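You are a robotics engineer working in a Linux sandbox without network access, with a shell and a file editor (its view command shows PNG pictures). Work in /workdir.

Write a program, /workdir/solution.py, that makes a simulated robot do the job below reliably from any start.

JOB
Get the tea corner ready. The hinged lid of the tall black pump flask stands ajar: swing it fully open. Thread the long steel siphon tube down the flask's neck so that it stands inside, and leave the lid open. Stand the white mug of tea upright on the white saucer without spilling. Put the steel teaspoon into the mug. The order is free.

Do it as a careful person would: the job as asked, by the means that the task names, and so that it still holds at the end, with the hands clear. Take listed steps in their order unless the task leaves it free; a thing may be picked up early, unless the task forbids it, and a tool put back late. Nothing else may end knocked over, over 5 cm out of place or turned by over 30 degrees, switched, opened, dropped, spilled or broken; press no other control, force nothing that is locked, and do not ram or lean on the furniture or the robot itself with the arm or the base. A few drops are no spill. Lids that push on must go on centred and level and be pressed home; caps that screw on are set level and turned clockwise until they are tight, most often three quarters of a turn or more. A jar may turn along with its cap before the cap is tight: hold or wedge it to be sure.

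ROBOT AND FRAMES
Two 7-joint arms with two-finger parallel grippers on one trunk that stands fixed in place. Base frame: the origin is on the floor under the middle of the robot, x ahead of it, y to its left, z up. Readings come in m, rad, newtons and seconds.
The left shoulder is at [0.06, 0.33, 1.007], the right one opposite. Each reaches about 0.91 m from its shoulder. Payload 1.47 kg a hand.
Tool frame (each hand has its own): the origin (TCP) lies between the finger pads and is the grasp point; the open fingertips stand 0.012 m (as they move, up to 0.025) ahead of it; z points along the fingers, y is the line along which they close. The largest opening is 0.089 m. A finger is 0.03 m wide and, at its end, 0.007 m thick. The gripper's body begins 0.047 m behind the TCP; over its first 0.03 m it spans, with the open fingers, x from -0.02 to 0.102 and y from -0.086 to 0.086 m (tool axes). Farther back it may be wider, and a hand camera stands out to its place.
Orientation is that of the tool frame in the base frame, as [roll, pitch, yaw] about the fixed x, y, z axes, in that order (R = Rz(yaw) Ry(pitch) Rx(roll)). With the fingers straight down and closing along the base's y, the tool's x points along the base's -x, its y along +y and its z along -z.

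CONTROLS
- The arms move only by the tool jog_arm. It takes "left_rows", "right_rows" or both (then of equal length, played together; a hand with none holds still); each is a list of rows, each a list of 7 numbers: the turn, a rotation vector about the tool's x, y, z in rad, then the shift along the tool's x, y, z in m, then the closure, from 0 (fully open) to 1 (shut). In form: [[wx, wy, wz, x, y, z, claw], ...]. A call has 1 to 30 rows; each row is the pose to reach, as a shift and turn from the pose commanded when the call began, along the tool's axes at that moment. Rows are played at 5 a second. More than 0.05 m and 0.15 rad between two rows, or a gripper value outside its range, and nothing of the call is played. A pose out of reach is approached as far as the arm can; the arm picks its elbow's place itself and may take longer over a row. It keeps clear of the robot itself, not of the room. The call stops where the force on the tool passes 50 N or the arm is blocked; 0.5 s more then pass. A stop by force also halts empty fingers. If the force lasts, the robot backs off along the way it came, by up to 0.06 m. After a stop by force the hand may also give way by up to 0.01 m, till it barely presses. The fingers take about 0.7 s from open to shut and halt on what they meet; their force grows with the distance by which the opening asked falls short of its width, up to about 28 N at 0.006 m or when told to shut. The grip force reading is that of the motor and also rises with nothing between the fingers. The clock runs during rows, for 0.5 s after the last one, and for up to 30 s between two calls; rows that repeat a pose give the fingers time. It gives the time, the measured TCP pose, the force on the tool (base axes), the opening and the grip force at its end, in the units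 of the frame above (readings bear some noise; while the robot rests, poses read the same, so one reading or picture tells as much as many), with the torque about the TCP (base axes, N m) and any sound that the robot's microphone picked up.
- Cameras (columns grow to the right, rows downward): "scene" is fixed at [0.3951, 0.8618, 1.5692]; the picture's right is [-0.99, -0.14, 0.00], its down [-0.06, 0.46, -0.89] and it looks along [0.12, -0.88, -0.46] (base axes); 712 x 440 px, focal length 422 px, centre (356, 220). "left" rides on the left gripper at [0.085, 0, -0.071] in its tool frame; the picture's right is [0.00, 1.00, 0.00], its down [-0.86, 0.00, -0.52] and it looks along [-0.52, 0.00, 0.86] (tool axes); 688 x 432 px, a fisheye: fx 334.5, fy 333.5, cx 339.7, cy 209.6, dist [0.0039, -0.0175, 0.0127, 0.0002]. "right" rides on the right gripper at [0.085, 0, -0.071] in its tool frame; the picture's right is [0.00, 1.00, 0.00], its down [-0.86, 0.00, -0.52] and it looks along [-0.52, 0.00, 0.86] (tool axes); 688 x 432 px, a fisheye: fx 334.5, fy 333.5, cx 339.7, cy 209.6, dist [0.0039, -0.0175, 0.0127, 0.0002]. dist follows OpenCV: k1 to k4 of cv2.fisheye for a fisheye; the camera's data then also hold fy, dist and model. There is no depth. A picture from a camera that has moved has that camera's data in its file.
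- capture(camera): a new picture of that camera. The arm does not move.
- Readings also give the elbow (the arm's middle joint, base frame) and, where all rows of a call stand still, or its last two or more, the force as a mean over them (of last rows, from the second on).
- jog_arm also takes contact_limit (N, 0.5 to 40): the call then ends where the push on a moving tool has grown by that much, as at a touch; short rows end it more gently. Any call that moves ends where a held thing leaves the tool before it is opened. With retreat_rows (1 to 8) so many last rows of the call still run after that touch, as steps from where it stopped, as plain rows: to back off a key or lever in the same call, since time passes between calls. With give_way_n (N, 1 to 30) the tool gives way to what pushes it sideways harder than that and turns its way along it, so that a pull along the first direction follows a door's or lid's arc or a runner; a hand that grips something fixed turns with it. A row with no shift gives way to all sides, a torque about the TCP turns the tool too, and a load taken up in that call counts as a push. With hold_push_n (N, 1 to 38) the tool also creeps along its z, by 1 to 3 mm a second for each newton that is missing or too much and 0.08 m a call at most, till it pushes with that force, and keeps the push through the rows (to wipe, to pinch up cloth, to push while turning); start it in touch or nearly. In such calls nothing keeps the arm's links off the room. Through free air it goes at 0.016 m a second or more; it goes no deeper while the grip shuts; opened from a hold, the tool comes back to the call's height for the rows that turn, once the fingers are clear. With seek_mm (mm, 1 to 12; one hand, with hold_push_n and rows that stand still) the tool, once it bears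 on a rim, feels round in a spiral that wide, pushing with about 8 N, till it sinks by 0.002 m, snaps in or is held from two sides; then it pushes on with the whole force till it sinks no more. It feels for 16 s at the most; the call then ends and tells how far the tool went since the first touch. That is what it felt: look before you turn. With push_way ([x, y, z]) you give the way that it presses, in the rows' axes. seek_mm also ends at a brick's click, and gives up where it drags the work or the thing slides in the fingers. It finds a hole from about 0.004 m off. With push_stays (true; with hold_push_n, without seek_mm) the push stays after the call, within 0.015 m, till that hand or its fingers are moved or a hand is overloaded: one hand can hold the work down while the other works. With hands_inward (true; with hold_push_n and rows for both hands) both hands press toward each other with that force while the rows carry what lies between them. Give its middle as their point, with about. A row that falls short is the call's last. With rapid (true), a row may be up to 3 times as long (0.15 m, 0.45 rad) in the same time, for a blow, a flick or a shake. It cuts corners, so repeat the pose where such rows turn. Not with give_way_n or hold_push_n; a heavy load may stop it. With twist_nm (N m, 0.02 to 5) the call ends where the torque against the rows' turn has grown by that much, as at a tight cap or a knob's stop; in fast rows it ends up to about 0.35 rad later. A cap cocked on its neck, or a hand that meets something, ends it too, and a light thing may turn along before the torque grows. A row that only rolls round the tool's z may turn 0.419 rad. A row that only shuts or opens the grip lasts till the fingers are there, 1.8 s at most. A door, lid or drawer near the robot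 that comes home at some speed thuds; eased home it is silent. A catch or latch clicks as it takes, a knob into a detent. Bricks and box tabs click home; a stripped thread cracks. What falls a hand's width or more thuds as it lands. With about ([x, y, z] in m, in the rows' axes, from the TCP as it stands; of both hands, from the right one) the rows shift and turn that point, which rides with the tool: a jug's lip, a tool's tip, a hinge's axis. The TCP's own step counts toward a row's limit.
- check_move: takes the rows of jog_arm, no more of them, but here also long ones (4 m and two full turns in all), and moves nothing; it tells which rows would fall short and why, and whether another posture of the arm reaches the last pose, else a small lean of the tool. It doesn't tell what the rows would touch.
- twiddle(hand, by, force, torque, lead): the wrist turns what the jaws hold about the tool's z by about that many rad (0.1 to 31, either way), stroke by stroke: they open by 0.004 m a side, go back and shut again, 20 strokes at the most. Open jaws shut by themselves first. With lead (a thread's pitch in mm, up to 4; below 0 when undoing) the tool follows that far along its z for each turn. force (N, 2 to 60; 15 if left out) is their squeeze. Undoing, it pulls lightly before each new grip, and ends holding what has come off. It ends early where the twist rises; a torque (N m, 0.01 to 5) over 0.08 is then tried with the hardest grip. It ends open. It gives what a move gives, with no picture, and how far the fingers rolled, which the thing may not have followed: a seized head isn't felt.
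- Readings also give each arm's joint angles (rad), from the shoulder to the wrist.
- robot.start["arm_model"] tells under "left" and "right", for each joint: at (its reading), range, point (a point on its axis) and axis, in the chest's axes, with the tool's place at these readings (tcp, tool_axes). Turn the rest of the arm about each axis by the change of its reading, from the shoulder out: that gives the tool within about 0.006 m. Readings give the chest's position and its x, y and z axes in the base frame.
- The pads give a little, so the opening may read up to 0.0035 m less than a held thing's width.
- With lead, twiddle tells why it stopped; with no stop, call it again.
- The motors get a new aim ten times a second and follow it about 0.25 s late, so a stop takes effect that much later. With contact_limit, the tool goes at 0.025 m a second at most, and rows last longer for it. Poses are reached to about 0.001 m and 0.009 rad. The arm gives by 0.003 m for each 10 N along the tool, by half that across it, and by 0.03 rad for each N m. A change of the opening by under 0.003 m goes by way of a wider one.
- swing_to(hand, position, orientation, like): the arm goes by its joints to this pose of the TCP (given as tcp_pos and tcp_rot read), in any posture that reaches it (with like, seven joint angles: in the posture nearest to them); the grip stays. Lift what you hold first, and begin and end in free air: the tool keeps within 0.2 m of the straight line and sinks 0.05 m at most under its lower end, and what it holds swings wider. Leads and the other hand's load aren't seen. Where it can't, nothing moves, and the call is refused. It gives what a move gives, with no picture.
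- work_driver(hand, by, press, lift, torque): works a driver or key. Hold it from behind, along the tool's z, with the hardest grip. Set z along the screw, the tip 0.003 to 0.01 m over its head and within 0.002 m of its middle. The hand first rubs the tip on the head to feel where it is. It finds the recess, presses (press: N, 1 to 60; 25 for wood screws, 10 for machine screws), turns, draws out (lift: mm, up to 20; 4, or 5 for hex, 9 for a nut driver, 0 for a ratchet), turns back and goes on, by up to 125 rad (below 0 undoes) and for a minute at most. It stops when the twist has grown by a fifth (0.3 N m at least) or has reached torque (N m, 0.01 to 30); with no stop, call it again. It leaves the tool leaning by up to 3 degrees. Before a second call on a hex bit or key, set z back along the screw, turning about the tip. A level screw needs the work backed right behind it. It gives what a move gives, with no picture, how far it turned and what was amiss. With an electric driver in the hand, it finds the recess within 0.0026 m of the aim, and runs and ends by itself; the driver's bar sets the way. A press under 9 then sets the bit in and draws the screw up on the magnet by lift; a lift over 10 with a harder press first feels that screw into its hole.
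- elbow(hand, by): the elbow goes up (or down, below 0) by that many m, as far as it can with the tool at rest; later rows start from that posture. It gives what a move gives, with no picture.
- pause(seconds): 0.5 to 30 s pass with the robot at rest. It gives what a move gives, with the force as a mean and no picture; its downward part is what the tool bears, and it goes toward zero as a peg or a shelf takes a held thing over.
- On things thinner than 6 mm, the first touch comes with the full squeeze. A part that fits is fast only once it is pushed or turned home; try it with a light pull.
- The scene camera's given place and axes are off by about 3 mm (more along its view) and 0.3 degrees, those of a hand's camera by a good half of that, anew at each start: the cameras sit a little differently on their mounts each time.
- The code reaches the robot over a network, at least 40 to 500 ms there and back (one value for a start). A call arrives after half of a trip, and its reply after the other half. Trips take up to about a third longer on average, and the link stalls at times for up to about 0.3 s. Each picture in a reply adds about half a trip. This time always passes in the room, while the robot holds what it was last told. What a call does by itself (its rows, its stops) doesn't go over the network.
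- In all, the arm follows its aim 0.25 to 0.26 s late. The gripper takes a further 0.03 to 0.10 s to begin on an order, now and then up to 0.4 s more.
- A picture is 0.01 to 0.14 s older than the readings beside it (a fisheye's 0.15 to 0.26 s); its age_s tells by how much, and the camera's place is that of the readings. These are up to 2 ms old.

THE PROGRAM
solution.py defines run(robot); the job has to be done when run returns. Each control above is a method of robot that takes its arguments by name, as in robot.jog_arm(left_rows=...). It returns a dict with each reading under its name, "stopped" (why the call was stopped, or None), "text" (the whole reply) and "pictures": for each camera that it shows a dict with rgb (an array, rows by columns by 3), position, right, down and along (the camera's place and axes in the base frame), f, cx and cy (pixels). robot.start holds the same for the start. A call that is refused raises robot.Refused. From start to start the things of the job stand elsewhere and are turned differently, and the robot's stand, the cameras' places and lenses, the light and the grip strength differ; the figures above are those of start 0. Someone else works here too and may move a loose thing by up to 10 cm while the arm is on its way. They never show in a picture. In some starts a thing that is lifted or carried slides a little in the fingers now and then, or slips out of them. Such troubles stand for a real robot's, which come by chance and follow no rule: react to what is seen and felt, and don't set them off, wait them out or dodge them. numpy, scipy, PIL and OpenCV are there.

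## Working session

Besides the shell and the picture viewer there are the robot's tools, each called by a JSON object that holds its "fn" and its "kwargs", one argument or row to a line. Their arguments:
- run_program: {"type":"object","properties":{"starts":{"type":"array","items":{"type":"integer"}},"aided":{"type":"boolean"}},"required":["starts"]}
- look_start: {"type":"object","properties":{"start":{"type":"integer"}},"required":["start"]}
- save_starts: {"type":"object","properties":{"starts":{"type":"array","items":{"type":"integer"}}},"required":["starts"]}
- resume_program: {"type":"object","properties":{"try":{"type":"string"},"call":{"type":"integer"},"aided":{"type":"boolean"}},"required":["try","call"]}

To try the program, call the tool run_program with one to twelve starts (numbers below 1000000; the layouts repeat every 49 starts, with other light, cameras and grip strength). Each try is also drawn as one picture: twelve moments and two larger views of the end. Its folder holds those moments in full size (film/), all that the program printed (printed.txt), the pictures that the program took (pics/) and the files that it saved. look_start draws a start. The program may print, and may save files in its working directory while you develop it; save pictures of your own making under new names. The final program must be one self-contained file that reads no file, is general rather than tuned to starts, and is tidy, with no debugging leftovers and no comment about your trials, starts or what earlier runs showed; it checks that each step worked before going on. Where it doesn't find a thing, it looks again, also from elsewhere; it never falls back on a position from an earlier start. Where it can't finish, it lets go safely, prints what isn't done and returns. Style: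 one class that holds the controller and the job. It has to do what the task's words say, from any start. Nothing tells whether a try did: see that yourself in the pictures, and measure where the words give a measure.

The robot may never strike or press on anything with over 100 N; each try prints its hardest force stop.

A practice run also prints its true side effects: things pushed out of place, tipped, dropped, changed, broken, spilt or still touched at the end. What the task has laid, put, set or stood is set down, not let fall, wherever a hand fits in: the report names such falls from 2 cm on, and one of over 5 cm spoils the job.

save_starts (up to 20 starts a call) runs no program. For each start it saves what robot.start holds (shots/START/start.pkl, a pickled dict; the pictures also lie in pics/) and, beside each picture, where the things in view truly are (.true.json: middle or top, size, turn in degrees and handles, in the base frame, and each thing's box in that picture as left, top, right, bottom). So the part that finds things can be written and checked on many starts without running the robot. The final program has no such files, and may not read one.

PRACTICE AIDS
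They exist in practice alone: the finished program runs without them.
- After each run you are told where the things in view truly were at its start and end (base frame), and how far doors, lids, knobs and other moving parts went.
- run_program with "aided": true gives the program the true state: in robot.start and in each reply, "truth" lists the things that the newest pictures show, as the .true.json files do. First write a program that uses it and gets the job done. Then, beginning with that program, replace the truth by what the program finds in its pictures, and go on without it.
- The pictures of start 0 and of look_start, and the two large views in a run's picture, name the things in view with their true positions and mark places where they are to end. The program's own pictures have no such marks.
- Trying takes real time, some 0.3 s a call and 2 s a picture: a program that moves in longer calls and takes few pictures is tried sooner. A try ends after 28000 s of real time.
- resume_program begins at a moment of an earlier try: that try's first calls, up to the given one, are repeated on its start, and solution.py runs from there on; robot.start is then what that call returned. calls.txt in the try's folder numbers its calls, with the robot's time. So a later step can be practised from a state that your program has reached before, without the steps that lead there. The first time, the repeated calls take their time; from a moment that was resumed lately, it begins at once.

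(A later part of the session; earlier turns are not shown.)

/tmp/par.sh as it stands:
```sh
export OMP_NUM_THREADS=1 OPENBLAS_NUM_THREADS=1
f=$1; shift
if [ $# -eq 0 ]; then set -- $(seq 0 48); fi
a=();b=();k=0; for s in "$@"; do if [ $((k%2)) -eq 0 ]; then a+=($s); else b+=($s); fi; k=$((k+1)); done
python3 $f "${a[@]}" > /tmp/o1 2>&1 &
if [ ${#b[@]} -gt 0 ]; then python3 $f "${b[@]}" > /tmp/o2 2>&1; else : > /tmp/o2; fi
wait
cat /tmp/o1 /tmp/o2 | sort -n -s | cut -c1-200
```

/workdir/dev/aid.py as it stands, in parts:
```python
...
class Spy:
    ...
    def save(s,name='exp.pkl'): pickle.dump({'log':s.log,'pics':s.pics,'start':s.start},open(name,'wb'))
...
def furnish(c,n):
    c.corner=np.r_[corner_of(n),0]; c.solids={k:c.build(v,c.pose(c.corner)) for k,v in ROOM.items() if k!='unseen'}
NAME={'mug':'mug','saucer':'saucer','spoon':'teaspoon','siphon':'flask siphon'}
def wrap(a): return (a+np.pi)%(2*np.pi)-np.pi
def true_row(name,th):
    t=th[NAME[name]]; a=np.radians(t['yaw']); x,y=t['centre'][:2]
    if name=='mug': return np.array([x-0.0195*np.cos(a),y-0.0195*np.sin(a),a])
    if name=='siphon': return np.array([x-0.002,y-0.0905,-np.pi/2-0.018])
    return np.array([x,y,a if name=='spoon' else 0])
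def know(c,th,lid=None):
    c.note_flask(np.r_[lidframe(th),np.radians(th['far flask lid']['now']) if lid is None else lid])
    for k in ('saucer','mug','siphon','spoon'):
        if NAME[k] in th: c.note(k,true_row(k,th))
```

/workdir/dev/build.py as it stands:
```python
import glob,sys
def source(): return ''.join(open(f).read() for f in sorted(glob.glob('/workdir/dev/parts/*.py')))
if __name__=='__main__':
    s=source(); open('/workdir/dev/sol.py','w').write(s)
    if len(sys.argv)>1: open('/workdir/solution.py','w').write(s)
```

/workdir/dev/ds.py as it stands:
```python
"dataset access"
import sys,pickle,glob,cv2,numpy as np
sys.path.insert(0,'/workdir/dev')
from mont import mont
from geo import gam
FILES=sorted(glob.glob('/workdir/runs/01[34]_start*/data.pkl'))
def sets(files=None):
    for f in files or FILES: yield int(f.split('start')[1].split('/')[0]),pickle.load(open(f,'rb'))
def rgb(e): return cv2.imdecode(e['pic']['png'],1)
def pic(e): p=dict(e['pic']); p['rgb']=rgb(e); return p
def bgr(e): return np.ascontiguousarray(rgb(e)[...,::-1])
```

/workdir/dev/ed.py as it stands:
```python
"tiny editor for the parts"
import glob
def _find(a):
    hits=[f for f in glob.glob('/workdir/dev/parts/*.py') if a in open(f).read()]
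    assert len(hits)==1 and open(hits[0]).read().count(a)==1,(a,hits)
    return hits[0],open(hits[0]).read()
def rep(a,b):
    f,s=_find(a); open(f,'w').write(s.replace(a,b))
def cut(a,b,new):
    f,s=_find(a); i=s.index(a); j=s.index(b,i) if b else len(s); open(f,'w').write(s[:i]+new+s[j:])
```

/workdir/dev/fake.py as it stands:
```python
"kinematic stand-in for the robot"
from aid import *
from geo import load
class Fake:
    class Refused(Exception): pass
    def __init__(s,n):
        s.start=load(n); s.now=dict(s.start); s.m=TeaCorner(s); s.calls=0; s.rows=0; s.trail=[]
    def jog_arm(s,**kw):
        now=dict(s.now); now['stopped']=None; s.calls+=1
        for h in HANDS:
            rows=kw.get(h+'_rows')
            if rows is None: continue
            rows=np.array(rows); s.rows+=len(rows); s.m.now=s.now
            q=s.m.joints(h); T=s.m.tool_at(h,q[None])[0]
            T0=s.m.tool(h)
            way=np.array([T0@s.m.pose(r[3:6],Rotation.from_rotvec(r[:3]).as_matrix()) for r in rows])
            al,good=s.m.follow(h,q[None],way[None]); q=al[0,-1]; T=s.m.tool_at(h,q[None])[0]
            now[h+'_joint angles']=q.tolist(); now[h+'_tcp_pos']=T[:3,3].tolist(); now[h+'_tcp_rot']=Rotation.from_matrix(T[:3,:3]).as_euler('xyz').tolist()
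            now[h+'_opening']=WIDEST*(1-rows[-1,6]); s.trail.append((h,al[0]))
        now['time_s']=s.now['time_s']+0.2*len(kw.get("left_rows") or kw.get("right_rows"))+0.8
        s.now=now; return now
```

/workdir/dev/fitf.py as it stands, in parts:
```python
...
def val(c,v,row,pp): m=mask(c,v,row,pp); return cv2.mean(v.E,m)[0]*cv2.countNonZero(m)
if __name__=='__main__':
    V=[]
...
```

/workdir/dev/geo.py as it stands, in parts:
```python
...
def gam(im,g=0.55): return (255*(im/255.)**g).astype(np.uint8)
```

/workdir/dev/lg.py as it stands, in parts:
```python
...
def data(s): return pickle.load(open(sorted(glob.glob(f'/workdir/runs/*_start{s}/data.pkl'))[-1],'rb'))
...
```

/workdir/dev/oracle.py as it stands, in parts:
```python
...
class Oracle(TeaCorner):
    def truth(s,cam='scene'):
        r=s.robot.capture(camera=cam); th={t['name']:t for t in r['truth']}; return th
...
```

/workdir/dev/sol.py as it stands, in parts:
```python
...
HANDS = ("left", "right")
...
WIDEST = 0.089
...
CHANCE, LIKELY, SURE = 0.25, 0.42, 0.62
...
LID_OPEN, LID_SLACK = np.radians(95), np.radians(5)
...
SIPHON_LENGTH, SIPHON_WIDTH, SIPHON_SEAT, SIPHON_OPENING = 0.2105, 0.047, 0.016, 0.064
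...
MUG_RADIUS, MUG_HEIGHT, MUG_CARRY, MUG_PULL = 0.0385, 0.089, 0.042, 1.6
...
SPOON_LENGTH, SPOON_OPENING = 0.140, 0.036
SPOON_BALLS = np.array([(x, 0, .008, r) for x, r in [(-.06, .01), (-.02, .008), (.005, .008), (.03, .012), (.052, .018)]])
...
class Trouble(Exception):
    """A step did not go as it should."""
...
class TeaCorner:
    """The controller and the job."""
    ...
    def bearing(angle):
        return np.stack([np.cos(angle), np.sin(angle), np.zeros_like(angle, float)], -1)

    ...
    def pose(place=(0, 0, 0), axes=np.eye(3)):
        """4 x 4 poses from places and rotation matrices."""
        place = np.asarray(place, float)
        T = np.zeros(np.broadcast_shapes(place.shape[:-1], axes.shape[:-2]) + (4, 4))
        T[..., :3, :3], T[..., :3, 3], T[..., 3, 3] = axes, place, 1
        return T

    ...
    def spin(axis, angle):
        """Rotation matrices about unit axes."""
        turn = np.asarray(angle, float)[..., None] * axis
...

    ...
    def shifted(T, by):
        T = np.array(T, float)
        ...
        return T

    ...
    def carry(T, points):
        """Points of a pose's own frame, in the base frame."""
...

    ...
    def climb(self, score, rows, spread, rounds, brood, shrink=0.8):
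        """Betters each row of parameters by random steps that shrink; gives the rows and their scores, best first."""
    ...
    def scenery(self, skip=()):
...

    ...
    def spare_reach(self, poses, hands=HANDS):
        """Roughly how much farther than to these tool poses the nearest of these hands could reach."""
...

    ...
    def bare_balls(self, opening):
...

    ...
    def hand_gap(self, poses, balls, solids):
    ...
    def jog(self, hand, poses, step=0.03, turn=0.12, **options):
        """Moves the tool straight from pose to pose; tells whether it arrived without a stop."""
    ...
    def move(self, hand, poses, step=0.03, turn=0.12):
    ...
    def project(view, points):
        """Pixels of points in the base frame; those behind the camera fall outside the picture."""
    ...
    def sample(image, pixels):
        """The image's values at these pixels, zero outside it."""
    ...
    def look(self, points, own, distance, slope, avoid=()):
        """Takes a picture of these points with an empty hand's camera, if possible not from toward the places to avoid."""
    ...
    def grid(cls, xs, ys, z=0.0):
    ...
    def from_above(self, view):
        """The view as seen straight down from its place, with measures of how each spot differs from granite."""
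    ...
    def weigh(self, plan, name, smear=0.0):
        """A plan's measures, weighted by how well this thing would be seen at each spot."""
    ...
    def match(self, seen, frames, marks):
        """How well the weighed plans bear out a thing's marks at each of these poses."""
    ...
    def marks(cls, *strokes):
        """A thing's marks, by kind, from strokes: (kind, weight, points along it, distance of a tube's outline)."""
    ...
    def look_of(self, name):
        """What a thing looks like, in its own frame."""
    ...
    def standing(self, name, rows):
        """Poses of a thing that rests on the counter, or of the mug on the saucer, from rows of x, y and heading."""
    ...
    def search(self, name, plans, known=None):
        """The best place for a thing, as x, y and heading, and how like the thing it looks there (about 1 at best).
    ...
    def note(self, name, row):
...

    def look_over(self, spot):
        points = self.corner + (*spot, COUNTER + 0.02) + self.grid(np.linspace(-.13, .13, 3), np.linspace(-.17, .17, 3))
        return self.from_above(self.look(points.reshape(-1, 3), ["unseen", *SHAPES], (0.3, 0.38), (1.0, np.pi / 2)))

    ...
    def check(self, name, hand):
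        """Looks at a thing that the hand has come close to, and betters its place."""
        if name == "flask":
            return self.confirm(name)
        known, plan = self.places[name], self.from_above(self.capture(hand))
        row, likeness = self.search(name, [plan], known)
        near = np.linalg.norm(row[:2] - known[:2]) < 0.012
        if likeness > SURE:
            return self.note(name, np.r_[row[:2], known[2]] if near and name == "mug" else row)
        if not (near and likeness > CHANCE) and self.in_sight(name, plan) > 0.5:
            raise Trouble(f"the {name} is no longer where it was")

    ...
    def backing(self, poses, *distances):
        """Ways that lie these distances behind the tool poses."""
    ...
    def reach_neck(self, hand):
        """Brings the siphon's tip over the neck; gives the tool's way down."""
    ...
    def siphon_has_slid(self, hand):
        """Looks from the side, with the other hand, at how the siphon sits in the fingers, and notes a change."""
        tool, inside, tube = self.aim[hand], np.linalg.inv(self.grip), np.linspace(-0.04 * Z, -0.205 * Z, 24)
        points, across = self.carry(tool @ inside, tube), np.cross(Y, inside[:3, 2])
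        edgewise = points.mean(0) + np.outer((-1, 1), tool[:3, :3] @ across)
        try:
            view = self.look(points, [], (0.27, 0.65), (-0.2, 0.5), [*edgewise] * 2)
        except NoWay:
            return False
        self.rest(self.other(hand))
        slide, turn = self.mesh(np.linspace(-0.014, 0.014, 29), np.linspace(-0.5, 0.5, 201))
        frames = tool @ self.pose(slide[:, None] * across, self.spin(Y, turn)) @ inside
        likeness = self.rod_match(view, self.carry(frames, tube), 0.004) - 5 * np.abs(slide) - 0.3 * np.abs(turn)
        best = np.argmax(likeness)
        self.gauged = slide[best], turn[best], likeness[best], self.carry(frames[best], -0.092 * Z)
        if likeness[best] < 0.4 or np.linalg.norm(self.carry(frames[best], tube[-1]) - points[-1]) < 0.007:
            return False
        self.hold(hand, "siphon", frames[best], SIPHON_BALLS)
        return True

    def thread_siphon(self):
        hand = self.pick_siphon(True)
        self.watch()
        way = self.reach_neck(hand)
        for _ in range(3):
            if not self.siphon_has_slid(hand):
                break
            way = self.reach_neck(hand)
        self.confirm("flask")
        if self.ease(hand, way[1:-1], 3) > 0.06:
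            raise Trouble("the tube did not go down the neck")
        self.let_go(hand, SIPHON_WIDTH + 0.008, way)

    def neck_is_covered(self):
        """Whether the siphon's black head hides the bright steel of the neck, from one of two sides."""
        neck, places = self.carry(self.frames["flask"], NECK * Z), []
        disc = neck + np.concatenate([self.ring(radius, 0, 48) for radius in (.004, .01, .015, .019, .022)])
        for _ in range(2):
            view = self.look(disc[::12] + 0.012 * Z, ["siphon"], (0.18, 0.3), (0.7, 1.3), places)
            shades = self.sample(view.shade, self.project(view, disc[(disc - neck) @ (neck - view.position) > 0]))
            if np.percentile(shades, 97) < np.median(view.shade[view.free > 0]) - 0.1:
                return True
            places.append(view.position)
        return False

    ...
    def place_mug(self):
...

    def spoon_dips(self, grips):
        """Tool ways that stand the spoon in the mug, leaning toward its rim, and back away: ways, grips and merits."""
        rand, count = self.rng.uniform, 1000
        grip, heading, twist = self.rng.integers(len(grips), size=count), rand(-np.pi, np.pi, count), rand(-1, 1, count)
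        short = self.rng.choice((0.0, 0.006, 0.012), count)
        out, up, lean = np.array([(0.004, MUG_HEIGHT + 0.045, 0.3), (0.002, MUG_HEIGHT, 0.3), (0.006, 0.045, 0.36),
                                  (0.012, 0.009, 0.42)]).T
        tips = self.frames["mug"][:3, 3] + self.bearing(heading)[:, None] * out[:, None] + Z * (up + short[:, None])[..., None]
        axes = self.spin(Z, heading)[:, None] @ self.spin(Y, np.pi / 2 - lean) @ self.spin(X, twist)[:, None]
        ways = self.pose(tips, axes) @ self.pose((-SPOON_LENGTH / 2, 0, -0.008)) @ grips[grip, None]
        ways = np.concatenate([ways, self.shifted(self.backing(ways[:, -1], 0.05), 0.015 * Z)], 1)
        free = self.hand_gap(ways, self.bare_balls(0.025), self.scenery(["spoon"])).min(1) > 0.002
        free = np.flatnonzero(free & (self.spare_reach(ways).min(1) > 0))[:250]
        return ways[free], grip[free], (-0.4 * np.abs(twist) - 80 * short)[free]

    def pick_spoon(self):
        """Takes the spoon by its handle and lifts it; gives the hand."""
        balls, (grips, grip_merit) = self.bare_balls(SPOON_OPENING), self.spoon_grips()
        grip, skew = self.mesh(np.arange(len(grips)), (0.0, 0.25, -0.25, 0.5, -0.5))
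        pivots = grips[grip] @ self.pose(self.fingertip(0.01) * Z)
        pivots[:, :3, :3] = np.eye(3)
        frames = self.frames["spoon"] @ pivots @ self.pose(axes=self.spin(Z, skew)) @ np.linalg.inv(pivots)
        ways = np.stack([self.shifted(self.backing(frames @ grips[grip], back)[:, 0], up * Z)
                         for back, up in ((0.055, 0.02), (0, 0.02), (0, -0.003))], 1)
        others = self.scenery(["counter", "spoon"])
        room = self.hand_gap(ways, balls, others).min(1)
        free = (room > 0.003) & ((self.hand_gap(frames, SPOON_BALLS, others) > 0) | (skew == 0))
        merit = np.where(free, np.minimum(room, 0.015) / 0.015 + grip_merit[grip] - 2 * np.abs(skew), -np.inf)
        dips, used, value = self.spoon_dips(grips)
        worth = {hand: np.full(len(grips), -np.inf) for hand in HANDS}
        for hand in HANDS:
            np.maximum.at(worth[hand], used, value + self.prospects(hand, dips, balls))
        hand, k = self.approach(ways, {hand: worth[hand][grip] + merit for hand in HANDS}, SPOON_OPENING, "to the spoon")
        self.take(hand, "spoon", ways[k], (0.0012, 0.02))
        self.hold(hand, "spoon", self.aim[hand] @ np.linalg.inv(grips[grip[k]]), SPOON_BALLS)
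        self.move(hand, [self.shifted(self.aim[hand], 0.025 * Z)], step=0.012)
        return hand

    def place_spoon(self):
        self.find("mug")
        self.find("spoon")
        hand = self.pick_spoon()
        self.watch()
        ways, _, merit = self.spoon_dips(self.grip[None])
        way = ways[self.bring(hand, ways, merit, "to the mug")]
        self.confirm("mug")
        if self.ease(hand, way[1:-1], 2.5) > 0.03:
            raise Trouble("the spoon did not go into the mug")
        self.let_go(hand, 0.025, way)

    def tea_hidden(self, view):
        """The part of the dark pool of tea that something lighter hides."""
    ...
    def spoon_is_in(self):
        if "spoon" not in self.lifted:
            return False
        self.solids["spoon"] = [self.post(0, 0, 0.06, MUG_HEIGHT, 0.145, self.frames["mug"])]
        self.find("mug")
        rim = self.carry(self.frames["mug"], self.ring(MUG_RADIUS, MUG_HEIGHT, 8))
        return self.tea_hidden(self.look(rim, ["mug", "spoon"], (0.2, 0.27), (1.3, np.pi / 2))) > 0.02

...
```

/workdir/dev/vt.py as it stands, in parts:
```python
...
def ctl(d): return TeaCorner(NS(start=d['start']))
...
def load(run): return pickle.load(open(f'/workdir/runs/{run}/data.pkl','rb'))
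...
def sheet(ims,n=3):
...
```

```bash
cd /workdir && cat > /tmp/e.py <<'E'
from ed import *
rep('''        near = np.linalg.norm(row[:2] - known[:2]) < 0.012
        if likeness > SURE:
            return self.note(name, np.r_[row[:2], known[2]] if near and name == "mug" else row)
''','''        near = np.linalg.norm(row[:2] - known[:2]) < 0.012
        if likeness > SURE:
            unturned = near and (name == "mug" or np.cos(row[2] - known[2]) > 0.99)
            return self.note(name, np.r_[row[:2], known[2]] if unturned else row)
''')
cut('''        way = self.reach_neck(hand)
        for _ in range(3):''','''    def neck_is_covered(''','''        for _ in range(3):
            way = self.reach_neck(hand)
            self.confirm("flask")
            if self.ease(hand, way[1:-1], 3) < 0.06:
                return self.let_go(hand, SIPHON_WIDTH + 0.008, way)
            self.move(hand, [pose for pose in way[-2::-1] if pose[2, 3] > self.aim[hand][2, 3]] + [way[0]], step=0.015)
            if not self.siphon_has_slid(hand):
                break
        raise Trouble("the tube did not go down the neck")

''')
rep('''        try:
            view = self.look(points, [], (0.27, 0.65), (-0.2, 0.5), [*edgewise] * 2)
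        except NoWay:
            return False
''','''        view = self.look(points, [], (0.27, 0.65), (-0.2, 0.5), [*edgewise] * 2)
''')
cut('''    def spoon_dips(''','''    def pick_spoon(''','''    def spoon_dips(self, grips):
        """Tool ways that raise the spoon over bare counter, stand it in the mug and back away: ways, grips and merits."""
        rand, count, mug = self.rng.uniform, 1200, self.frames["mug"][:3, 3]
        grip, heading, twist = self.rng.integers(len(grips), size=count), rand(-np.pi, np.pi, count), rand(-1, 1, count)
        short, aside = self.rng.choice((0.0, 0.006, 0.012), count), 0.15 * self.bearing(rand(-1.7, 0.0, count))
        out, up, lean = np.array([(0.004, 0.045, 0.3), *[(0.004, MUG_HEIGHT + 0.03, 0.3)] * 2, (0.002, MUG_HEIGHT, 0.3),
                                  (0.006, 0.045, 0.36), (0.012, 0.009, 0.42)]).T
        tips = mug + self.bearing(heading)[:, None] * out[:, None] + Z * (up + short[:, None])[..., None]
        tips[:, :2] += aside[:, None]
        axes = self.spin(Z, heading)[:, None] @ self.spin(Y, np.pi / 2 - lean) @ self.spin(X, twist)[:, None]
        frames = self.pose(tips, axes) @ self.pose((-SPOON_LENGTH / 2, 0, -0.008))
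        ways = frames @ grips[grip, None]
        ways = np.concatenate([ways, self.shifted(self.backing(ways[:, -1], 0.05), 0.015 * Z)], 1)
        free = self.hand_gap(ways, self.bare_balls(0.025), self.scenery(["spoon"])).min(1) > 0.002
        free &= self.hand_gap(frames[:, 0], SPOON_BALLS, self.scenery(["spoon"])) > 0.015
        free = np.flatnonzero(free & (self.spare_reach(ways).min(1) > 0))[:250]
        detour = np.linalg.norm(tips[:, 0, :2] - self.places["spoon"][:2], axis=1)
        return ways[free], grip[free], (-0.4 * np.abs(twist) - 80 * short - 5 * detour)[free]

''')
rep('''        if self.ease(hand, way[1:-1], 2.5) > 0.03:''','''        self.move(hand, way[1:3], step=0.02)
        if self.ease(hand, way[3:-1], 2.5) > 0.03:''')
rep('''return self.tea_hidden(self.look(rim, ["mug", "spoon"], (0.2, 0.27), (1.3, np.pi / 2))) > 0.02''','''return 0.02 < self.tea_hidden(self.look(rim, ["mug", "spoon"], (0.2, 0.27), (1.3, np.pi / 2))) < 0.26''')
E
dev/py /tmp/e.py; python3 dev/build.py
cat > /tmp/t5.py <<'E'
"mug and spoon planning with shaken places"
import sys; sys.path.insert(0,'/workdir/dev')
from fake import *
class O(TeaCorner):
    def confirm(s,h): pass
    def check(s,n,h): pass
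    def find(s,n): pass
    def watch(s): pass
    def carry_mug(s,h,poses): s.move(h,poses); return True
    def ease(s,h,poses,limit,step=.005): s.move(h,poses); return 0.002
    def take(s,h,n,way,w): s.move(h,way); s.claw[h]=1-(w[0]+0.008)/WIDEST; s.jog(h,[s.aim[h]]); s.trail=[s.aim[h]]; s.r0=s.robot.rows; s.notes.append(n[:3]+':'+h[0])
    def let_go(s,h,o,way):
        s.notes.append('rows %d'%(s.robot.rows-s.r0)); TeaCorner.let_go(s,h,o,way)
for s in [int(a) for a in sys.argv[1:]] or range(49):
    f=Fake(s%49); c=O(f); c.notes=[]; furnish(c,s%49); th=truth(s%49); know(c,th,LID_OPEN); del c.solids['siphon']; rng=np.random.default_rng(s); line='%2d'%s
    c.note('mug',c.places['mug']+np.r_[rng.normal(0,.003,2),0])
    try: c.place_mug()
    except Trouble as e: line+=' MUG '+str(e)[-16:]; c.note('mug',np.r_[c.places['saucer'][:2],0]); c.held=None; c.load={h:np.zeros((0,4)) for h in HANDS}
    p=c.places['spoon']
    while s>=49:
        a=rng.uniform(-3.14,3.14); row=p+np.r_[rng.uniform(.03,.1)*np.array([np.cos(a),np.sin(a)]),0]
        if c.hand_gap(c.standing('spoon',row[None]),SPOON_BALLS,c.scenery(['counter','spoon']))[0]>0.003: c.note('spoon',row); break
    try: c.place_spoon()
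    except Trouble as e: line+=' SPOON '+str(e)[-16:]+str(np.round(c.places['spoon']-c.corner,2))
    print(line,*c.notes[::2],*c.notes[3:],flush=True)
E
time bash /tmp/par.sh /tmp/t5.py $(seq 49 97) | paste - - - | expand -t 45
```

```text
49 mug:l spo:l rows 55                       50 mug:l spo:l rows 53                       51 mug:l spo:l rows 55
52 mug:l spo:l rows 50                       53 mug:l spo:r rows 71                       54 mug:l spo:l rows 55
55 mug:l spo:l rows 58                       56 mug:l spo:l rows 38                       57 mug:l spo:l rows 87
58 mug:r spo:r rows 49                       59 mug:l spo:l rows 70                       60 mug:l spo:l rows 42
61 SPOON und to the spoon[0.37 0.38 2.91] mug:l                                           62 SPOON und to the spoon[0.15 0.56 0.  ] mug:l                                           63 mug:l spo:l rows 65
64 mug:l spo:l rows 54                       65 mug:l spo:l rows 55                       66 mug:l spo:l rows 54
67 mug:l spo:l rows 45                       68 mug:l spo:l rows 60                       69 mug:l spo:l rows 54
70 mug:l spo:l rows 55                       71 mug:l spo:l rows 47                       72 mug:l spo:l rows 55
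73 mug:l spo:l rows 60                       74 mug:l spo:l rows 48                       75 mug:l spo:l rows 53
76 mug:l spo:l rows 55                       77 mug:l spo:l rows 54                       78 mug:l spo:l rows 44
79 mug:l spo:l rows 55                       80 mug:l spo:l rows 56                       81 mug:l spo:l rows 53
82 mug:l spo:l rows 58                       83 mug:l spo:l rows 48                       84 mug:l spo:l rows 70
85 mug:l spo:r rows 41                       86 mug:l spo:l rows 47                       87 mug:l spo:r rows 41
88 mug:l spo:l rows 55                       89 mug:l spo:l rows 56                       90 mug:l spo:l rows 54
91 mug:l spo:l rows 37                       92 mug:l spo:l rows 60                       93 mug:l spo:l rows 46
94 mug:l spo:l rows 55                       95 mug:l spo:r rows 45                       96 mug:l spo:l rows 53
97 mug:l spo:r rows 40                                                                    
real	1m40.365s
user	2m51.655s
sys	0m17.918s
```

```bash
cd /workdir && cat > /tmp/a.py <<'E'
from vt import *
import glob
for f in sorted(glob.glob('/workdir/runs/01[3-9]*/data.pkl')):
    d=pickle.load(open(f,'rb')); out=[]; last=None
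    for i,e in enumerate(d['data']):
        t=e['th'].get('teaspoon')
        if t is None or t['centre'][2]>0.95: continue
        p=np.array(t['centre'])
        if last is None: p0=p; last=p
        if np.linalg.norm(p-last)>0.008: 
            out.append('%s@%.0f yaw %d sau %.0f z%.0f'%(np.round(100*(p-last)[:2]).astype(int),e['now']['time_s'],t['yaw'],100*np.linalg.norm(p[:2]-e['th']['saucer']['centre'][:2]),1000*(p[2]-.9))); last=p
    if out: print(f.split('/')[-2][1:].replace('_start','/'),*out[:4],sep=' | ')
E
dev/py /tmp/a.py; dev/lg 018_start346 | sed -n '/place_mug True/,$p' | sed -n 2,12p;  dev/lg 018_start348 | sed -n '/place_mug True/,$p' | sed -n 3,14p
```

```text
14/146 | [ 5 -4]@241 yaw -82 sau 32 z7
14/161 | [4 4]@188 yaw -1 sau 10 z7
14/205 | [-8 16]@192 yaw -49 sau 15 z7
14/67 | [-32   5]@145 yaw -121 sau 20 z-861
15/131 | [0 0]@454 yaw 100 sau 29 z27
15/7 | [0 0]@772 yaw 99 sau 28 z30 | [ 0 -2]@778 yaw 104 sau 30 z7 | [0 0]@890 yaw 104 sau 30 z30
16/146 | [0 0]@309 yaw -86 sau 27 z32
16/2 | [0 0]@254 yaw 0 sau 16 z31
16/205 | [0 0]@321 yaw -161 sau 33 z32
16/44 | [0 0]@277 yaw 81 sau 21 z33
16/67 | [1 0]@440 yaw 92 sau 17 z32
16/7 | [1 0]@284 yaw 94 sau 29 z7 | [-2  0]@322 yaw 111 sau 28 z33
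18/343 | [0 0]@346 yaw 0 sau 16 z29
18/344 | [3 7]@395 yaw 14 sau 19 z7 | [0 0]@423 yaw 19 sau 19 z30
18/346 | [0 1]@318 yaw -1 sau 15 z35
18/347 | [0 0]@309 yaw 98 sau 24 z31
18/348 | [5 2]@264 yaw 4 sau 15 z7 | [0 0]@317 yaw 4 sau 15 z31
18/349 | [0 0]@276 yaw -1 sau 17 z32
18/351 | [0 0]@287 yaw -175 sau 13 z31
18/352 | [-4  8]@482 yaw -162 sau 24 z7 | [0 0]@530 yaw -162 sau 24 z32
 266 102 #35 find<place_spoon mug 1 [1.7 -2.5 0] like 0.90  
 270 105 #37 find<place_spoon spoon 1 [2.0 -1.2 1] like 0.76 gap 0.31 
 281 108 #38 check<take<pick_spoon spoon 1 [5.1 -0.4 1] like 0.43 gap 0.00 vis 0.73
 286 110 #39 check<take<pick_spoon spoon 1 [46.5 90.1 35] like 0.32 gap 0.00 vis 0.62
 289 111 !! Trouble: the spoon is no longer where it was.
 294 115 #41 find<place_spoon mug 1 [2.8 -1.4 -0] like 0.82  
 298 118 #43 find<place_spoon spoon 1 [1.2 -1.4 1] like 0.79 gap 0.35 
 307 121 #44 check<take<pick_spoon spoon 1 [3.3 -0.5 0] like 0.62 gap 0.27 vis 0.88
 312 123 #45 check<take<pick_spoon spoon 1 [2.7 0.1 -0] like 0.56 gap 0.25 vis 0.91
 315 124 ease take<pick_spoon<place_spoon left short 0.003 [0.1, -0.1, 0.5]
 317 125 hold left spoon 0.0037
 249 97 #37 find<place_spoon spoon 1 [1.4 0.6 0] like 0.99 gap 0.42 
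 259 100 #38 check<take<pick_spoon spoon 1 [0.4 0.3 -0] like 0.80 gap 0.38 vis 0.92
 264 102 #39 check<take<pick_spoon spoon 1 [-42.5 -4.2 -175] like 0.58 gap 0.02 vis 0.88
 267 103 !! Trouble: the spoon is no longer where it was.
 272 107 #41 find<place_spoon mug 1 [-3.2 3.1 -3] like 0.86 gap 0.53 
 277 110 #43 find<place_spoon spoon 1 [0.4 1.3 2] like 0.69 gap 0.01 
 283 112 #44 find<place_spoon spoon 2 [0.9 -0.2 1] like 0.61 gap 0.31 
 292 114 #45 find<place_spoon spoon 1 [2.7 1.4 1] like 0.75 gap 0.23 
 298 116 #46 find<place_spoon spoon 1 [3.4 2.5 1] like 0.78 gap 0.30 
 306 119 #47 check<take<pick_spoon spoon 1 [4.0 1.7 2] like 0.75 gap 0.34 vis 0.96
 310 121 #48 check<take<pick_spoon spoon 1 [3.4 0.5 2] like 0.67 gap 0.30 vis 0.96
 314 122 ease take<pick_spoon<place_spoon left short 0.003 [-0.7, 0.1, 0.1]
```

```bash
cd /workdir && cat dev/fitw.py | head -60; cat > /tmp/a.py <<'E'
from vt import *
import glob
ims=[]
for f in sorted(glob.glob('/workdir/runs/01[68]*/data.pkl')):
    d=pickle.load(open(f,'rb')); c=ctl(d); n=0
    for i,e in enumerate(d['data']):
        if e['cam']=='scene' or not (e['tag'].startswith('check') and 'spoon' in e['tag'] and n<1 or 'look_at' in e['tag'] and n<0): continue
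        if not d['data'][i-1]['tag'].startswith('check'): continue
        n+=1; v=view(c,e); F=c.standing('spoon',true_row('spoon',e['th'])[None])[0]
        P=c.carry(F,c.grid(np.arange(-.09,.09,.0006),np.arange(-.04,.04,.0006),.007))
        ims.append(gam(c.sample(v.rgb,c.project(v,P))[...,::-1].astype(np.uint8),.7))
        e=[e for e in d['data'][:i] if 'look_at' in e['tag']][-1]; v=view(c,e); F=c.standing('spoon',true_row('spoon',e['th'])[None])[0]
        P=c.carry(F,c.grid(np.arange(-.09,.09,.0006),np.arange(-.04,.04,.0006),.007))
        ims.append(gam(c.sample(v.rgb,c.project(v,P))[...,::-1].astype(np.uint8),.7))
sheet(ims,4)
E
dev/py /tmp/a.py
```

```text
"fits stroke weights: fitw.py name rounds"
from vt import *
from scipy.optimize import minimize
import os,multiprocessing as mp
ring,line=TeaCorner.ring,np.linspace
hx=line(-.066,.018,16); handle=np.c_[hx,0*hx,np.interp(hx,(-.068,-.045,0,.02),(.001,.002,.01,.012))]
bowl=lambda k,n: ring(np.array([.022,.014,0])*k,.008,n)+.047*X
tube=line(-.04*Z,-.206*Z,20)
CAND={
'mug':[("edge",1.0,ring(.038,.088,40)),("edge",.4,ring(.0345,.088,24)),("light",.3,ring(.0365,.089,20)),("edge",.4,line(.015*Z,.08*Z,8),.0375),
 ("plain",.3,ring(.028,.085,12)),("edge",.5,MUG_HANDLE,.006),("plain",.15,MUG_HANDLE),("light",.15,MUG_HANDLE),("edge",0,MUG_HANDLE),
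 ("plain",0,ring(.03,.015,12)),("plain",0,ring(.03,.05,12)),("dark",0,ring(.015,.045,6)),("edge",0,ring(.034,.048,16)),("edge",0,ring(.037,.004,20)),("light",0,ring(.03,.015,12)),("plain",0,ring(.0365,.089,20))],
'saucer':[("edge",1.0,ring(.0805,.0195,48)),("plain",.4,ring(.07,.018,16)),("plain",.2,ring(.035,.008,8)),("light",.4,ring(.073,.019,16)),("plain",-.2,ring(.092,.019,16)),("light",0,ring(.087,.019,16))],
'spoon':[("edge",.7,handle[:8],.0038),("edge",.7,handle[8:],.0025),("edge",.4,handle),("edge",.6,bowl(1,20)),("glint",.4,[(.04,0,.005),(.055,0,.005)]),
 ("plain",0,handle),("light",0,handle),("edge",0,handle,.009),("plain",0,np.r_[handle[::2]+.011*Y,handle[::2]-.011*Y]),("dark",0,np.r_[handle[::2]+.006*Y,handle[::2]-.006*Y]),
 ("plain",0,bowl(.5,8)),("light",0,bowl(.5,8)),("dark",0,bowl(1.25,12)),("edge",0,line((-.11,0,0),(-.078,0,0),6),.003),("glint",0,handle[::3]),("glint",0,bowl(2.2,10)),("edge",0,line((.075,0,0),(.11,0,0),6),.003),("edge",0,line((.03,0,.005),(.065,0,.005),6),.003)],
'siphon':[("edge",1.2,tube,.004),("edge",.3,tube),("plain",.2,tube[::2]),("dark",.6,ring(.016,.002,8)),("dark",.2,line(.008*Z,.024*Z,3)),("edge",.4,ring(.0235,.005,16)),("edge",.4,ring(.0235,-.016,16)),("edge",.2,line(-.004*Z,.004*Z,3),.0235),
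 ("edge",0,ring(.0235,-.005,16)),("edge",0,ring(.0235,-.011,16)),("plain",0,ring(.012,.002,8)),("dark",0,ring(.032,0,12)),("dark",0,ring(.021,0,12)),("dark",0,ring(.012,-.021,6)),("light",0,ring(.0235,-.0135,12)),("edge",0,tube,.011),("edge",0,line(-.216*Z,-.235*Z,4),.004),("dark",0,line(.04*Z,.06*Z,4)),("light",0,tube[::2])]}
def strokes(name,w): return [(s[0],x,*s[2:]) for s,x in zip(CAND[name],w) if abs(x)>1e-3]
def usable(name,c,e,first):
    if e['cam']=='scene' or NAME[name] not in e['th']: return None
    t=e['th'][NAME[name]]
    if NAME[name] not in e['seen'] or len(e['load'][e['cam']]) and name!='saucer': return None
    if name=='siphon' and np.linalg.norm(np.subtract(t['centre'],first[NAME[name]]['centre']))>0.002: return None
    if name!='siphon' and (t['tilt']>2 or t['foot_top_z'][0]>0.903): return None
    tr=true_row(name,e['th']); p=e['pic']; m=c.carry(c.standing(name,tr[None])[0],{'siphon':[(0,0,0),(0,0,-.15)],'spoon':[(-.06,0,0),(.05,0,0)],'mug':[(0,0,.089),(.06,0,.05)],'saucer':[(0,0,0)]}[name])
    r=m-p['position']; uv=geo.project(p,m); dist=np.linalg.norm(r,axis=1).max()
    return tr if dist<0.46 and (np.abs(uv[:,0]-340)<280).all() and (uv[:,1]>15).all() and (uv[:,1]<400).all() and r[0,2]<-0.45*dist else None
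def mine(args):
    f,name,w=args; out=[]
    for s,d in sets([f]):
        c=ctl(s,d); c.look_of=lambda n: c.marks(*strokes(n,w)); first=d['data'][2]['th']
        for e in d['data']:
            tr=usable(name,c,e,first)
            if tr is None: continue
            know(c,e['th'])
            if e['th']['flask siphon']['tilt']<70: c.solids.pop('siphon',None)
            if name!='spoon': c.solids.pop('spoon',None)
            plan=c.from_above(view(c,e)); seen=[c.weigh(plan,[x for o in HIDERS[name] for x in c.solids.get(o,[])])]
            pos=c.climb(lambda r: c.match(seen,c.standing(name,r),c.look_of(name))-50*np.maximum(np.linalg.norm(r[:,:2]-tr[:2],axis=1)-0.005,0)-5*np.maximum(abs(r[:,2]-tr[2])-0.08,0),np.tile(tr,(4,1)),(.002,.002,.03*(name!='saucer')),10,16)[0][:1]
            cov=lambda r: -c.match(seen,c.standing(name,r),{'seen':c.look_of(name)['seen']})/CHANCE; vis=cov(pos)[0]
            if vis<0.35: continue
            row,sc=c.search(name,[plan]); neg=c.rivals[0]
            near=c.climb(lambda r: c.match(seen,c.standing(name,r),c.look_of(name)),pos+c.rng.normal(0,1,(12,3))*(.01,.01,(name!='saucer')*(1.5 if name=='mug' else .1)),(.002,.002,.03*(name!='saucer')),5,8)[0]
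            neg=np.r_[neg,near]; neg=neg[(np.linalg.norm(neg[:,:2]-tr[:2],axis=1)>0.009)|(np.abs(wrap(neg[:,2]-tr[2]))>0.25)]
            rows=np.r_[pos,neg]; F=np.array([c.match(seen,c.standing(name,rows),{k[0]:c.marks(CAND[name][0][:1]+(0,)+CAND[name][0][2:],(k[0],1,*k[2:]))[k[0]]}) for k in CAND[name]]).T
            ok=np.linalg.norm(row[:2]-tr[:2])<0.009 and abs(wrap(row[2]-tr[2]))<0.25
            out.append(dict(s=s,tag=e['tag'],F=F,cov=cov(rows),ok=ok,err=row-tr,vis=vis,far=np.linalg.norm(rows[:,:2]-tr[:2],axis=1)>0.03))
    return out
def fit(pool,w0,l1=0.01,K=14):
    sg=lambda x: 1/(1+np.exp(-x))
    def loss(w):
        L=0;g=0
        for o in pool:
            sc=(o['F']@w-CHANCE*o['cov'])*K; p=np.exp(sc-sc.max()); p/=p.sum(); L+=-np.log(p[0]+1e-12); g=g+K*(p@o['F']-o['F'][0])
            G=o['F']/np.maximum(o['cov'],0.7)[:,None]; z=K*(G[0]@w-0.7); L+=np.logaddexp(0,-z); g=g-K*sg(-z)*G[0]
            if o['far'].any():
                G=G[o['far']]; z=np.r_[K*(G@w-0.5),0]; p=np.exp(z-z.max()); L+=z.max()+np.log(p.sum()); g=g+K*(p[:-1]/p.sum())@G
        a=np.sqrt(w*w+1e-4)
        return L/len(pool)+0.03*w@w+l1*a.sum(),g/len(pool)+0.06*w+l1*w/a
```

View /workdir/view/m.png

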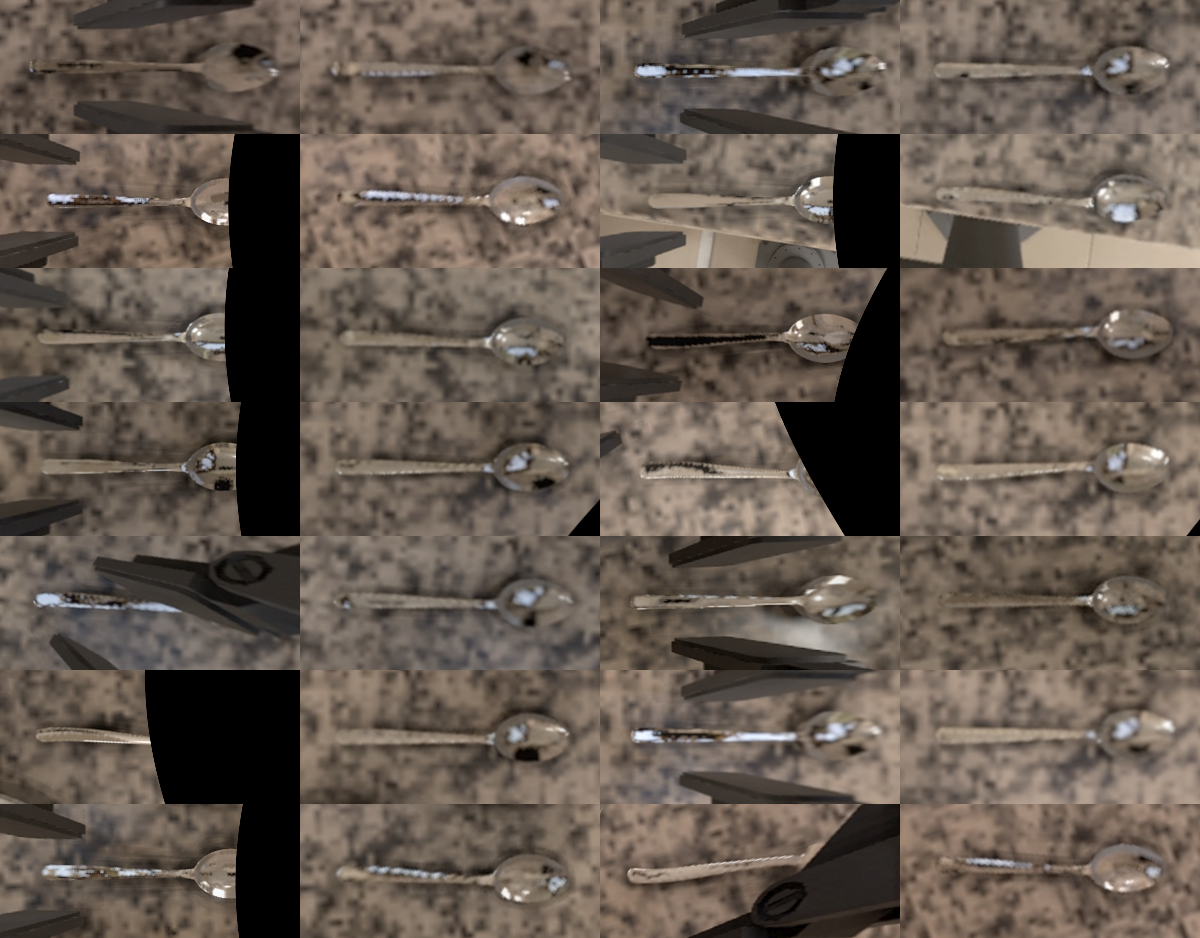

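```bash
cd /workdir && cp dev/fitw.py dev/old/fitw_old.py && cat > dev/fitw.py <<'E'
"fits stroke weights: fitw.py name rounds [l1]; weights kept in /workdir/dev/w_NAME.npy"
from vt import *
from scipy.optimize import minimize
import os,glob,multiprocessing as mp
ring,line=TeaCorner.ring,np.linspace
hx=line(-.066,.018,16); handle=np.c_[hx,0*hx,np.interp(hx,(-.068,-.045,0,.02),(.001,.002,.01,.012))]
bowl=lambda k,n: ring(np.array([.022,.014,0])*k,.008,n)+.047*X
flank=lambda d: np.r_[handle[::2]+d*Y,handle[::2]-d*Y]
tube=line(-.04*Z,-.206*Z,20)
CAND={
'mug':[("edge",.65,ring(.038,.088,40)),("edge",.1,ring(.0345,.088,24)),("light",.1,ring(.0365,.089,20)),("edge",.45,MUG_HANDLE,.006),("light",.05,MUG_HANDLE),("dark",.1,ring(.015,.045,6)),("edge",.2,ring(.037,.004,20)),
 ("edge",0,line(.015*Z,.08*Z,8),.0375),("plain",0,ring(.028,.085,12)),("plain",0,MUG_HANDLE),("plain",0,ring(.03,.015,12)),("plain",0,ring(.03,.05,12)),("edge",0,ring(.034,.048,16)),("light",0,ring(.03,.015,12)),("edge",0,ring(.05,.088,20))],
'saucer':[("edge",1.2,ring(.0805,.0195,48)),("plain",.25,ring(.07,.018,16)),("light",.15,ring(.073,.019,16)),("light",-.2,ring(.087,.019,16)),("plain",0,ring(.035,.008,8)),("plain",0,ring(.092,.019,16))],
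'spoon':[("edge",.15,handle[:8],.0038),("edge",.2,handle[8:],.0025),("edge",.45,bowl(1,20)),("light",.15,handle),("edge",-.2,handle,.009),("dark",.25,flank(.006)),("dark",.25,bowl(1.25,10)),("edge",-.15,line(-.11*X,-.078*X,6),.003),
 ("glint",.06,[(.04,0,.005),(.055,0,.005)]),("glint",-.4,bowl(2.2,10)),("edge",0,handle),("plain",0,handle),("plain",0,flank(.011)),("plain",0,bowl(.5,8)),("light",0,bowl(.5,8)),("glint",0,handle[::3]),
 ("edge",0,line((.075,0,0),(.11,0,0),6),.003),("edge",0,line((.03,0,.005),(.065,0,.005),6),.003),("plain",0,bowl(1,20)),("plain",0,flank(.0035)),("plain",0,bowl(1.5,12)),("dark",0,flank(.014)),("dark",0,bowl(1.9,10)),("edge",0,bowl(1.5,14)),
 ("edge",0,line((-.07,-.003,.001),(-.07,.003,.001),3)),("edge",0,handle,.015),("light",0,bowl(.9,14)),("glint",0,flank(.02))],
'siphon':[("edge",.8,tube,.004),("plain",.1,tube[::2]),("dark",.25,ring(.016,.002,8)),("dark",.1,line(.008*Z,.024*Z,3)),("edge",.2,ring(.0235,.005,16)),("edge",.2,ring(.0235,-.016,16)),("edge",.15,line(-.004*Z,.004*Z,3),.0235),
 ("edge",-.25,line(-.216*Z,-.245*Z,5),.004),("edge",-.2,tube[::2],.011),("edge",-.15,line(.04*Z,.07*Z,5),.004),
 ("edge",0,tube),("edge",0,ring(.0235,-.005,16)),("edge",0,ring(.0235,-.011,16)),("plain",0,ring(.012,.002,8)),("dark",0,ring(.036,0,12)),("dark",0,ring(.012,-.021,6)),("light",0,ring(.0235,-.0135,12)),("dark",0,line(.04*Z,.06*Z,4)),("light",0,tube[::2]),
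 ("plain",0,np.r_[tube[::2]+.014*Y,tube[::2]-.014*Y]),("edge",0,tube[::2],.02),("edge",0,line(-.01*Z,.01*Z,3),.004),("dark",0,tube[:8])]}
def strokes(name,w): return [(s[0],x,*s[2:]) for s,x in zip(CAND[name],w) if abs(x)>1e-3]
def state(name,e,first):
    "true row, 'absent' or None"
    t=e['th'].get(NAME[name])
    if t is None or any(len(l) for l in e['load'].values()) and name!='saucer': return None
    if name=='siphon':
        if t['centre'][2]>1.0: return 'absent'
        if np.linalg.norm(np.subtract(t['centre'],first['flask siphon']['centre']))>0.002: return None
    elif name=='spoon':
        if t['centre'][2]>0.95: return 'absent'
        if t['tilt']>3 or t['centre'][2]>0.91: return None
    return true_row(name,e['th'])
def mine(args):
    f,name,w=args; out=[]; d=pickle.load(open(f,'rb')); c=ctl(d); c.look_of=lambda n: c.marks(*strokes(n,w)); first=d['data'][3]['th']; M=c.look_of(name); nabs=0
    for i,e in enumerate(d['data']):
        if e['cam']=='scene' or not any(k in e['tag'] for k in('look_over','look_at','check')): continue
        tr=state(name,e,first)
        if tr is None: continue
        plan=c.from_above(view(c,e)); seen=[c.weigh(plan,name)]; cov=lambda r: -c.match(seen,c.standing(name,r),{'seen':M['seen']})/CHANCE; pos=np.zeros((0,3)); vis=0
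        if not isinstance(tr,str):
            pos=c.climb(lambda r: c.match(seen,c.standing(name,r),M)-50*np.maximum(np.linalg.norm(r[:,:2]-tr[:2],axis=1)-0.005,0)-5*np.maximum(abs(r[:,2]-tr[2])-0.08,0),np.tile(tr,(4,1)),(.002,.002,.03*(name!='saucer')),10,16)[0][:1]
            vis=cov(pos)[0]
        if vis<0.4:
            nabs+=1; pos=pos[:0]
            if nabs%3!=1: continue
        row,sc=c.search(name,[plan]); neg=c.rivals[0]
        if len(pos):
            flips=pos+c.rng.normal(0,1,(16,3))*(.01,.01,(name!='saucer')*(1.5 if name=='mug' else .1))
            if name=='spoon': flips[8:,2]+=np.pi; flips[:,:2]+=c.rng.normal(0,.025,(16,1))*c.bearing(tr[2])[:2]
            neg=np.r_[neg,c.climb(lambda r: c.match(seen,c.standing(name,r),M),flips,(.002,.002,.03*(name!='saucer')),6,8)[0]]
        far=np.ones(len(neg),bool); ok=True
        if not isinstance(tr,str):
            P=c.carry(c.standing(name,neg),M['seen'][:,:3]); Q=c.carry(c.standing(name,tr[None])[0],M['seen'][:,:3]); far=np.linalg.norm(P[:,:,None]-Q,axis=-1).min((1,2))>0.012
            keep=((np.linalg.norm(neg[:,:2]-tr[:2],axis=1)>0.009)|(np.abs(wrap(neg[:,2]-tr[2]))>0.25))&(far|bool(len(pos))); neg,far=neg[keep],far[keep]
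            ok=np.linalg.norm(row[:2]-tr[:2])<0.009 and abs(wrap(row[2]-tr[2]))<0.25
        rows=np.r_[pos,neg]
        if not len(rows): continue
        F=np.array([c.match(seen,c.standing(name,rows),{k[0]:c.marks(CAND[name][0][:1]+(0,)+CAND[name][0][2:],(k[0],1,*k[2:]))[k[0]]}) for k in CAND[name]]).T
        out.append(dict(s=f.split('/')[-2][1:]+'#%d'%i,tag=e['tag'],F=F,cov=cov(rows),pos=len(pos),ok=ok,vis=vis,far=np.r_[[False]*len(pos),far].astype(bool)))
    return out
def fit(pool,w0,l1=0.01,K=14,free=None):
    sg=lambda x: 1/(1+np.exp(-x))
    def loss(w):
        L=0;g=0; 
        for o in pool:
            G=o['F']/np.maximum(o['cov'],0.7)[:,None]
            if o['pos']:
                sc=(o['F']@w-CHANCE*o['cov'])*K; p=np.exp(sc-sc.max()); p/=p.sum(); L+=-np.log(p[0]+1e-12); g=g+K*(p@o['F']-o['F'][0])
                z=K*(G[0]@w-0.66*min(1,o['vis']/0.8)); L+=np.logaddexp(0,-z); g=g-K*sg(-z)*G[0]
            if o['far'].any():
                G=G[o['far']]; z=np.r_[K*(G@w-0.55),0]; p=np.exp(z-z.max()); L+=z.max()+np.log(p.sum()); g=g+K*(p[:-1]/p.sum())@G
        a=np.sqrt(w*w+1e-4)
        return L/len(pool)+0.02*w@w+l1*a.sum(),(g/len(pool)+0.04*w+l1*w/a)*(1 if free is None else free)
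    r=minimize(loss,w0*(1 if free is None else free),jac=True,method='L-BFGS-B'); return r.x,r.fun
def report(obs,w):
    P=[o for o in obs if o['pos']]; like=lambda o:(o['F']@w)/np.maximum(o['cov'],0.7); raw=lambda o:o['F']@w-CHANCE*o['cov']
    print('pos',len(P),'wrong',[o['s'] for o in P if raw(o).argmax()][:8],'like',np.percentile([like(o)[0] for o in P],(0,5,25,50)).round(2),'gap',np.percentile([raw(o)[0]-raw(o)[1:].max(initial=-9) for o in P],(5,25,50)).round(2),
          'neg',np.percentile([like(o)[o['far']].max() for o in obs if o['far'].any()],(50,90,98,100)).round(2),flush=True)
if __name__=='__main__':
    name=sys.argv[1]; fn='/workdir/dev/w_%s.npy'%name; w=np.array([s[1] for s in CAND[name]],float); pool=[]
    if os.path.exists(fn): v=np.load(fn); w[:len(v)]=v
    files=[f for f in sorted(glob.glob('/workdir/runs/0*/data.pkl')) if f.split('/')[-2]>'015']
    for r in range(int(sys.argv[2])):
        with mp.Pool(2) as p: obs=sum(p.map(mine,[(f,name,w) for f in files]),[])
        report(obs,w); pool+=obs; pickle.dump(pool,open('/tmp/pool_%s.pkl'%name,'wb'))
        w,L=fit(pool,w,float(sys.argv[3]) if len(sys.argv)>3 else 0.02); print('loss %.3f'%L,w.round(2).tolist()); report(obs,w); np.save(fn,w)
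E
time dev/py dev/fitw.py spoon 2
```

```text
Still running in the background as job /tmp/bash_jobs.1000/e675a708bff8 (pid 5649).
```

```bash
cd /workdir; cat /tmp/bash_jobs.1000/e675a708bff8/stdout /tmp/bash_jobs.1000/e675a708bff8/stderr; cat /tmp/bash_jobs.1000/e675a708bff8/rc 2>/dev/null; ps aux | grep fitw | head -5; ls -la dev/w_* /tmp/pool_* 2>/dev/null
```

```text
agent     5653  0.0  0.1   5260  4196 ?        S    21:38   0:00 /bin/bash dev/py dev/fitw.py spoon 2
agent     5691  0.0  0.0   4320  2652 ?        S    21:55   0:00 grep fitw
-rw-r--r-- 1 agent agent 3634763 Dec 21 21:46 /tmp/pool_spoon.pkl
-rw-r--r-- 1 agent agent     352 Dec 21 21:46 dev/w_spoon.npy
```

```bash
cd /workdir; cat /tmp/bash_jobs.1000/e675a708bff8/stdout /tmp/bash_jobs.1000/e675a708bff8/stderr; cat /tmp/bash_jobs.1000/e675a708bff8/rc 2>/dev/null; ps aux | grep fitw | grep -v grep | wc -l; ls -la dev/w_* /tmp/pool_*; cat dev/py
```

```text
4
-rw-r--r-- 1 agent agent 3634763 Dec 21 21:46 /tmp/pool_spoon.pkl
-rw-r--r-- 1 agent agent     352 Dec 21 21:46 dev/w_spoon.npy
#!/bin/bash
PYTHONPATH=/workdir/dev:$PYTHONPATH OMP_NUM_THREADS=1 OPENBLAS_NUM_THREADS=1 python3 "$@" > /tmp/py_out.$$ 2>&1
head -c ${CAP:-5000} /tmp/py_out.$$; [ $(stat -c %s /tmp/py_out.$$) -gt ${CAP:-5000} ] && echo "...CUT" && tail -c 400 /tmp/py_out.$$; rm -f /tmp/py_out.$$
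```

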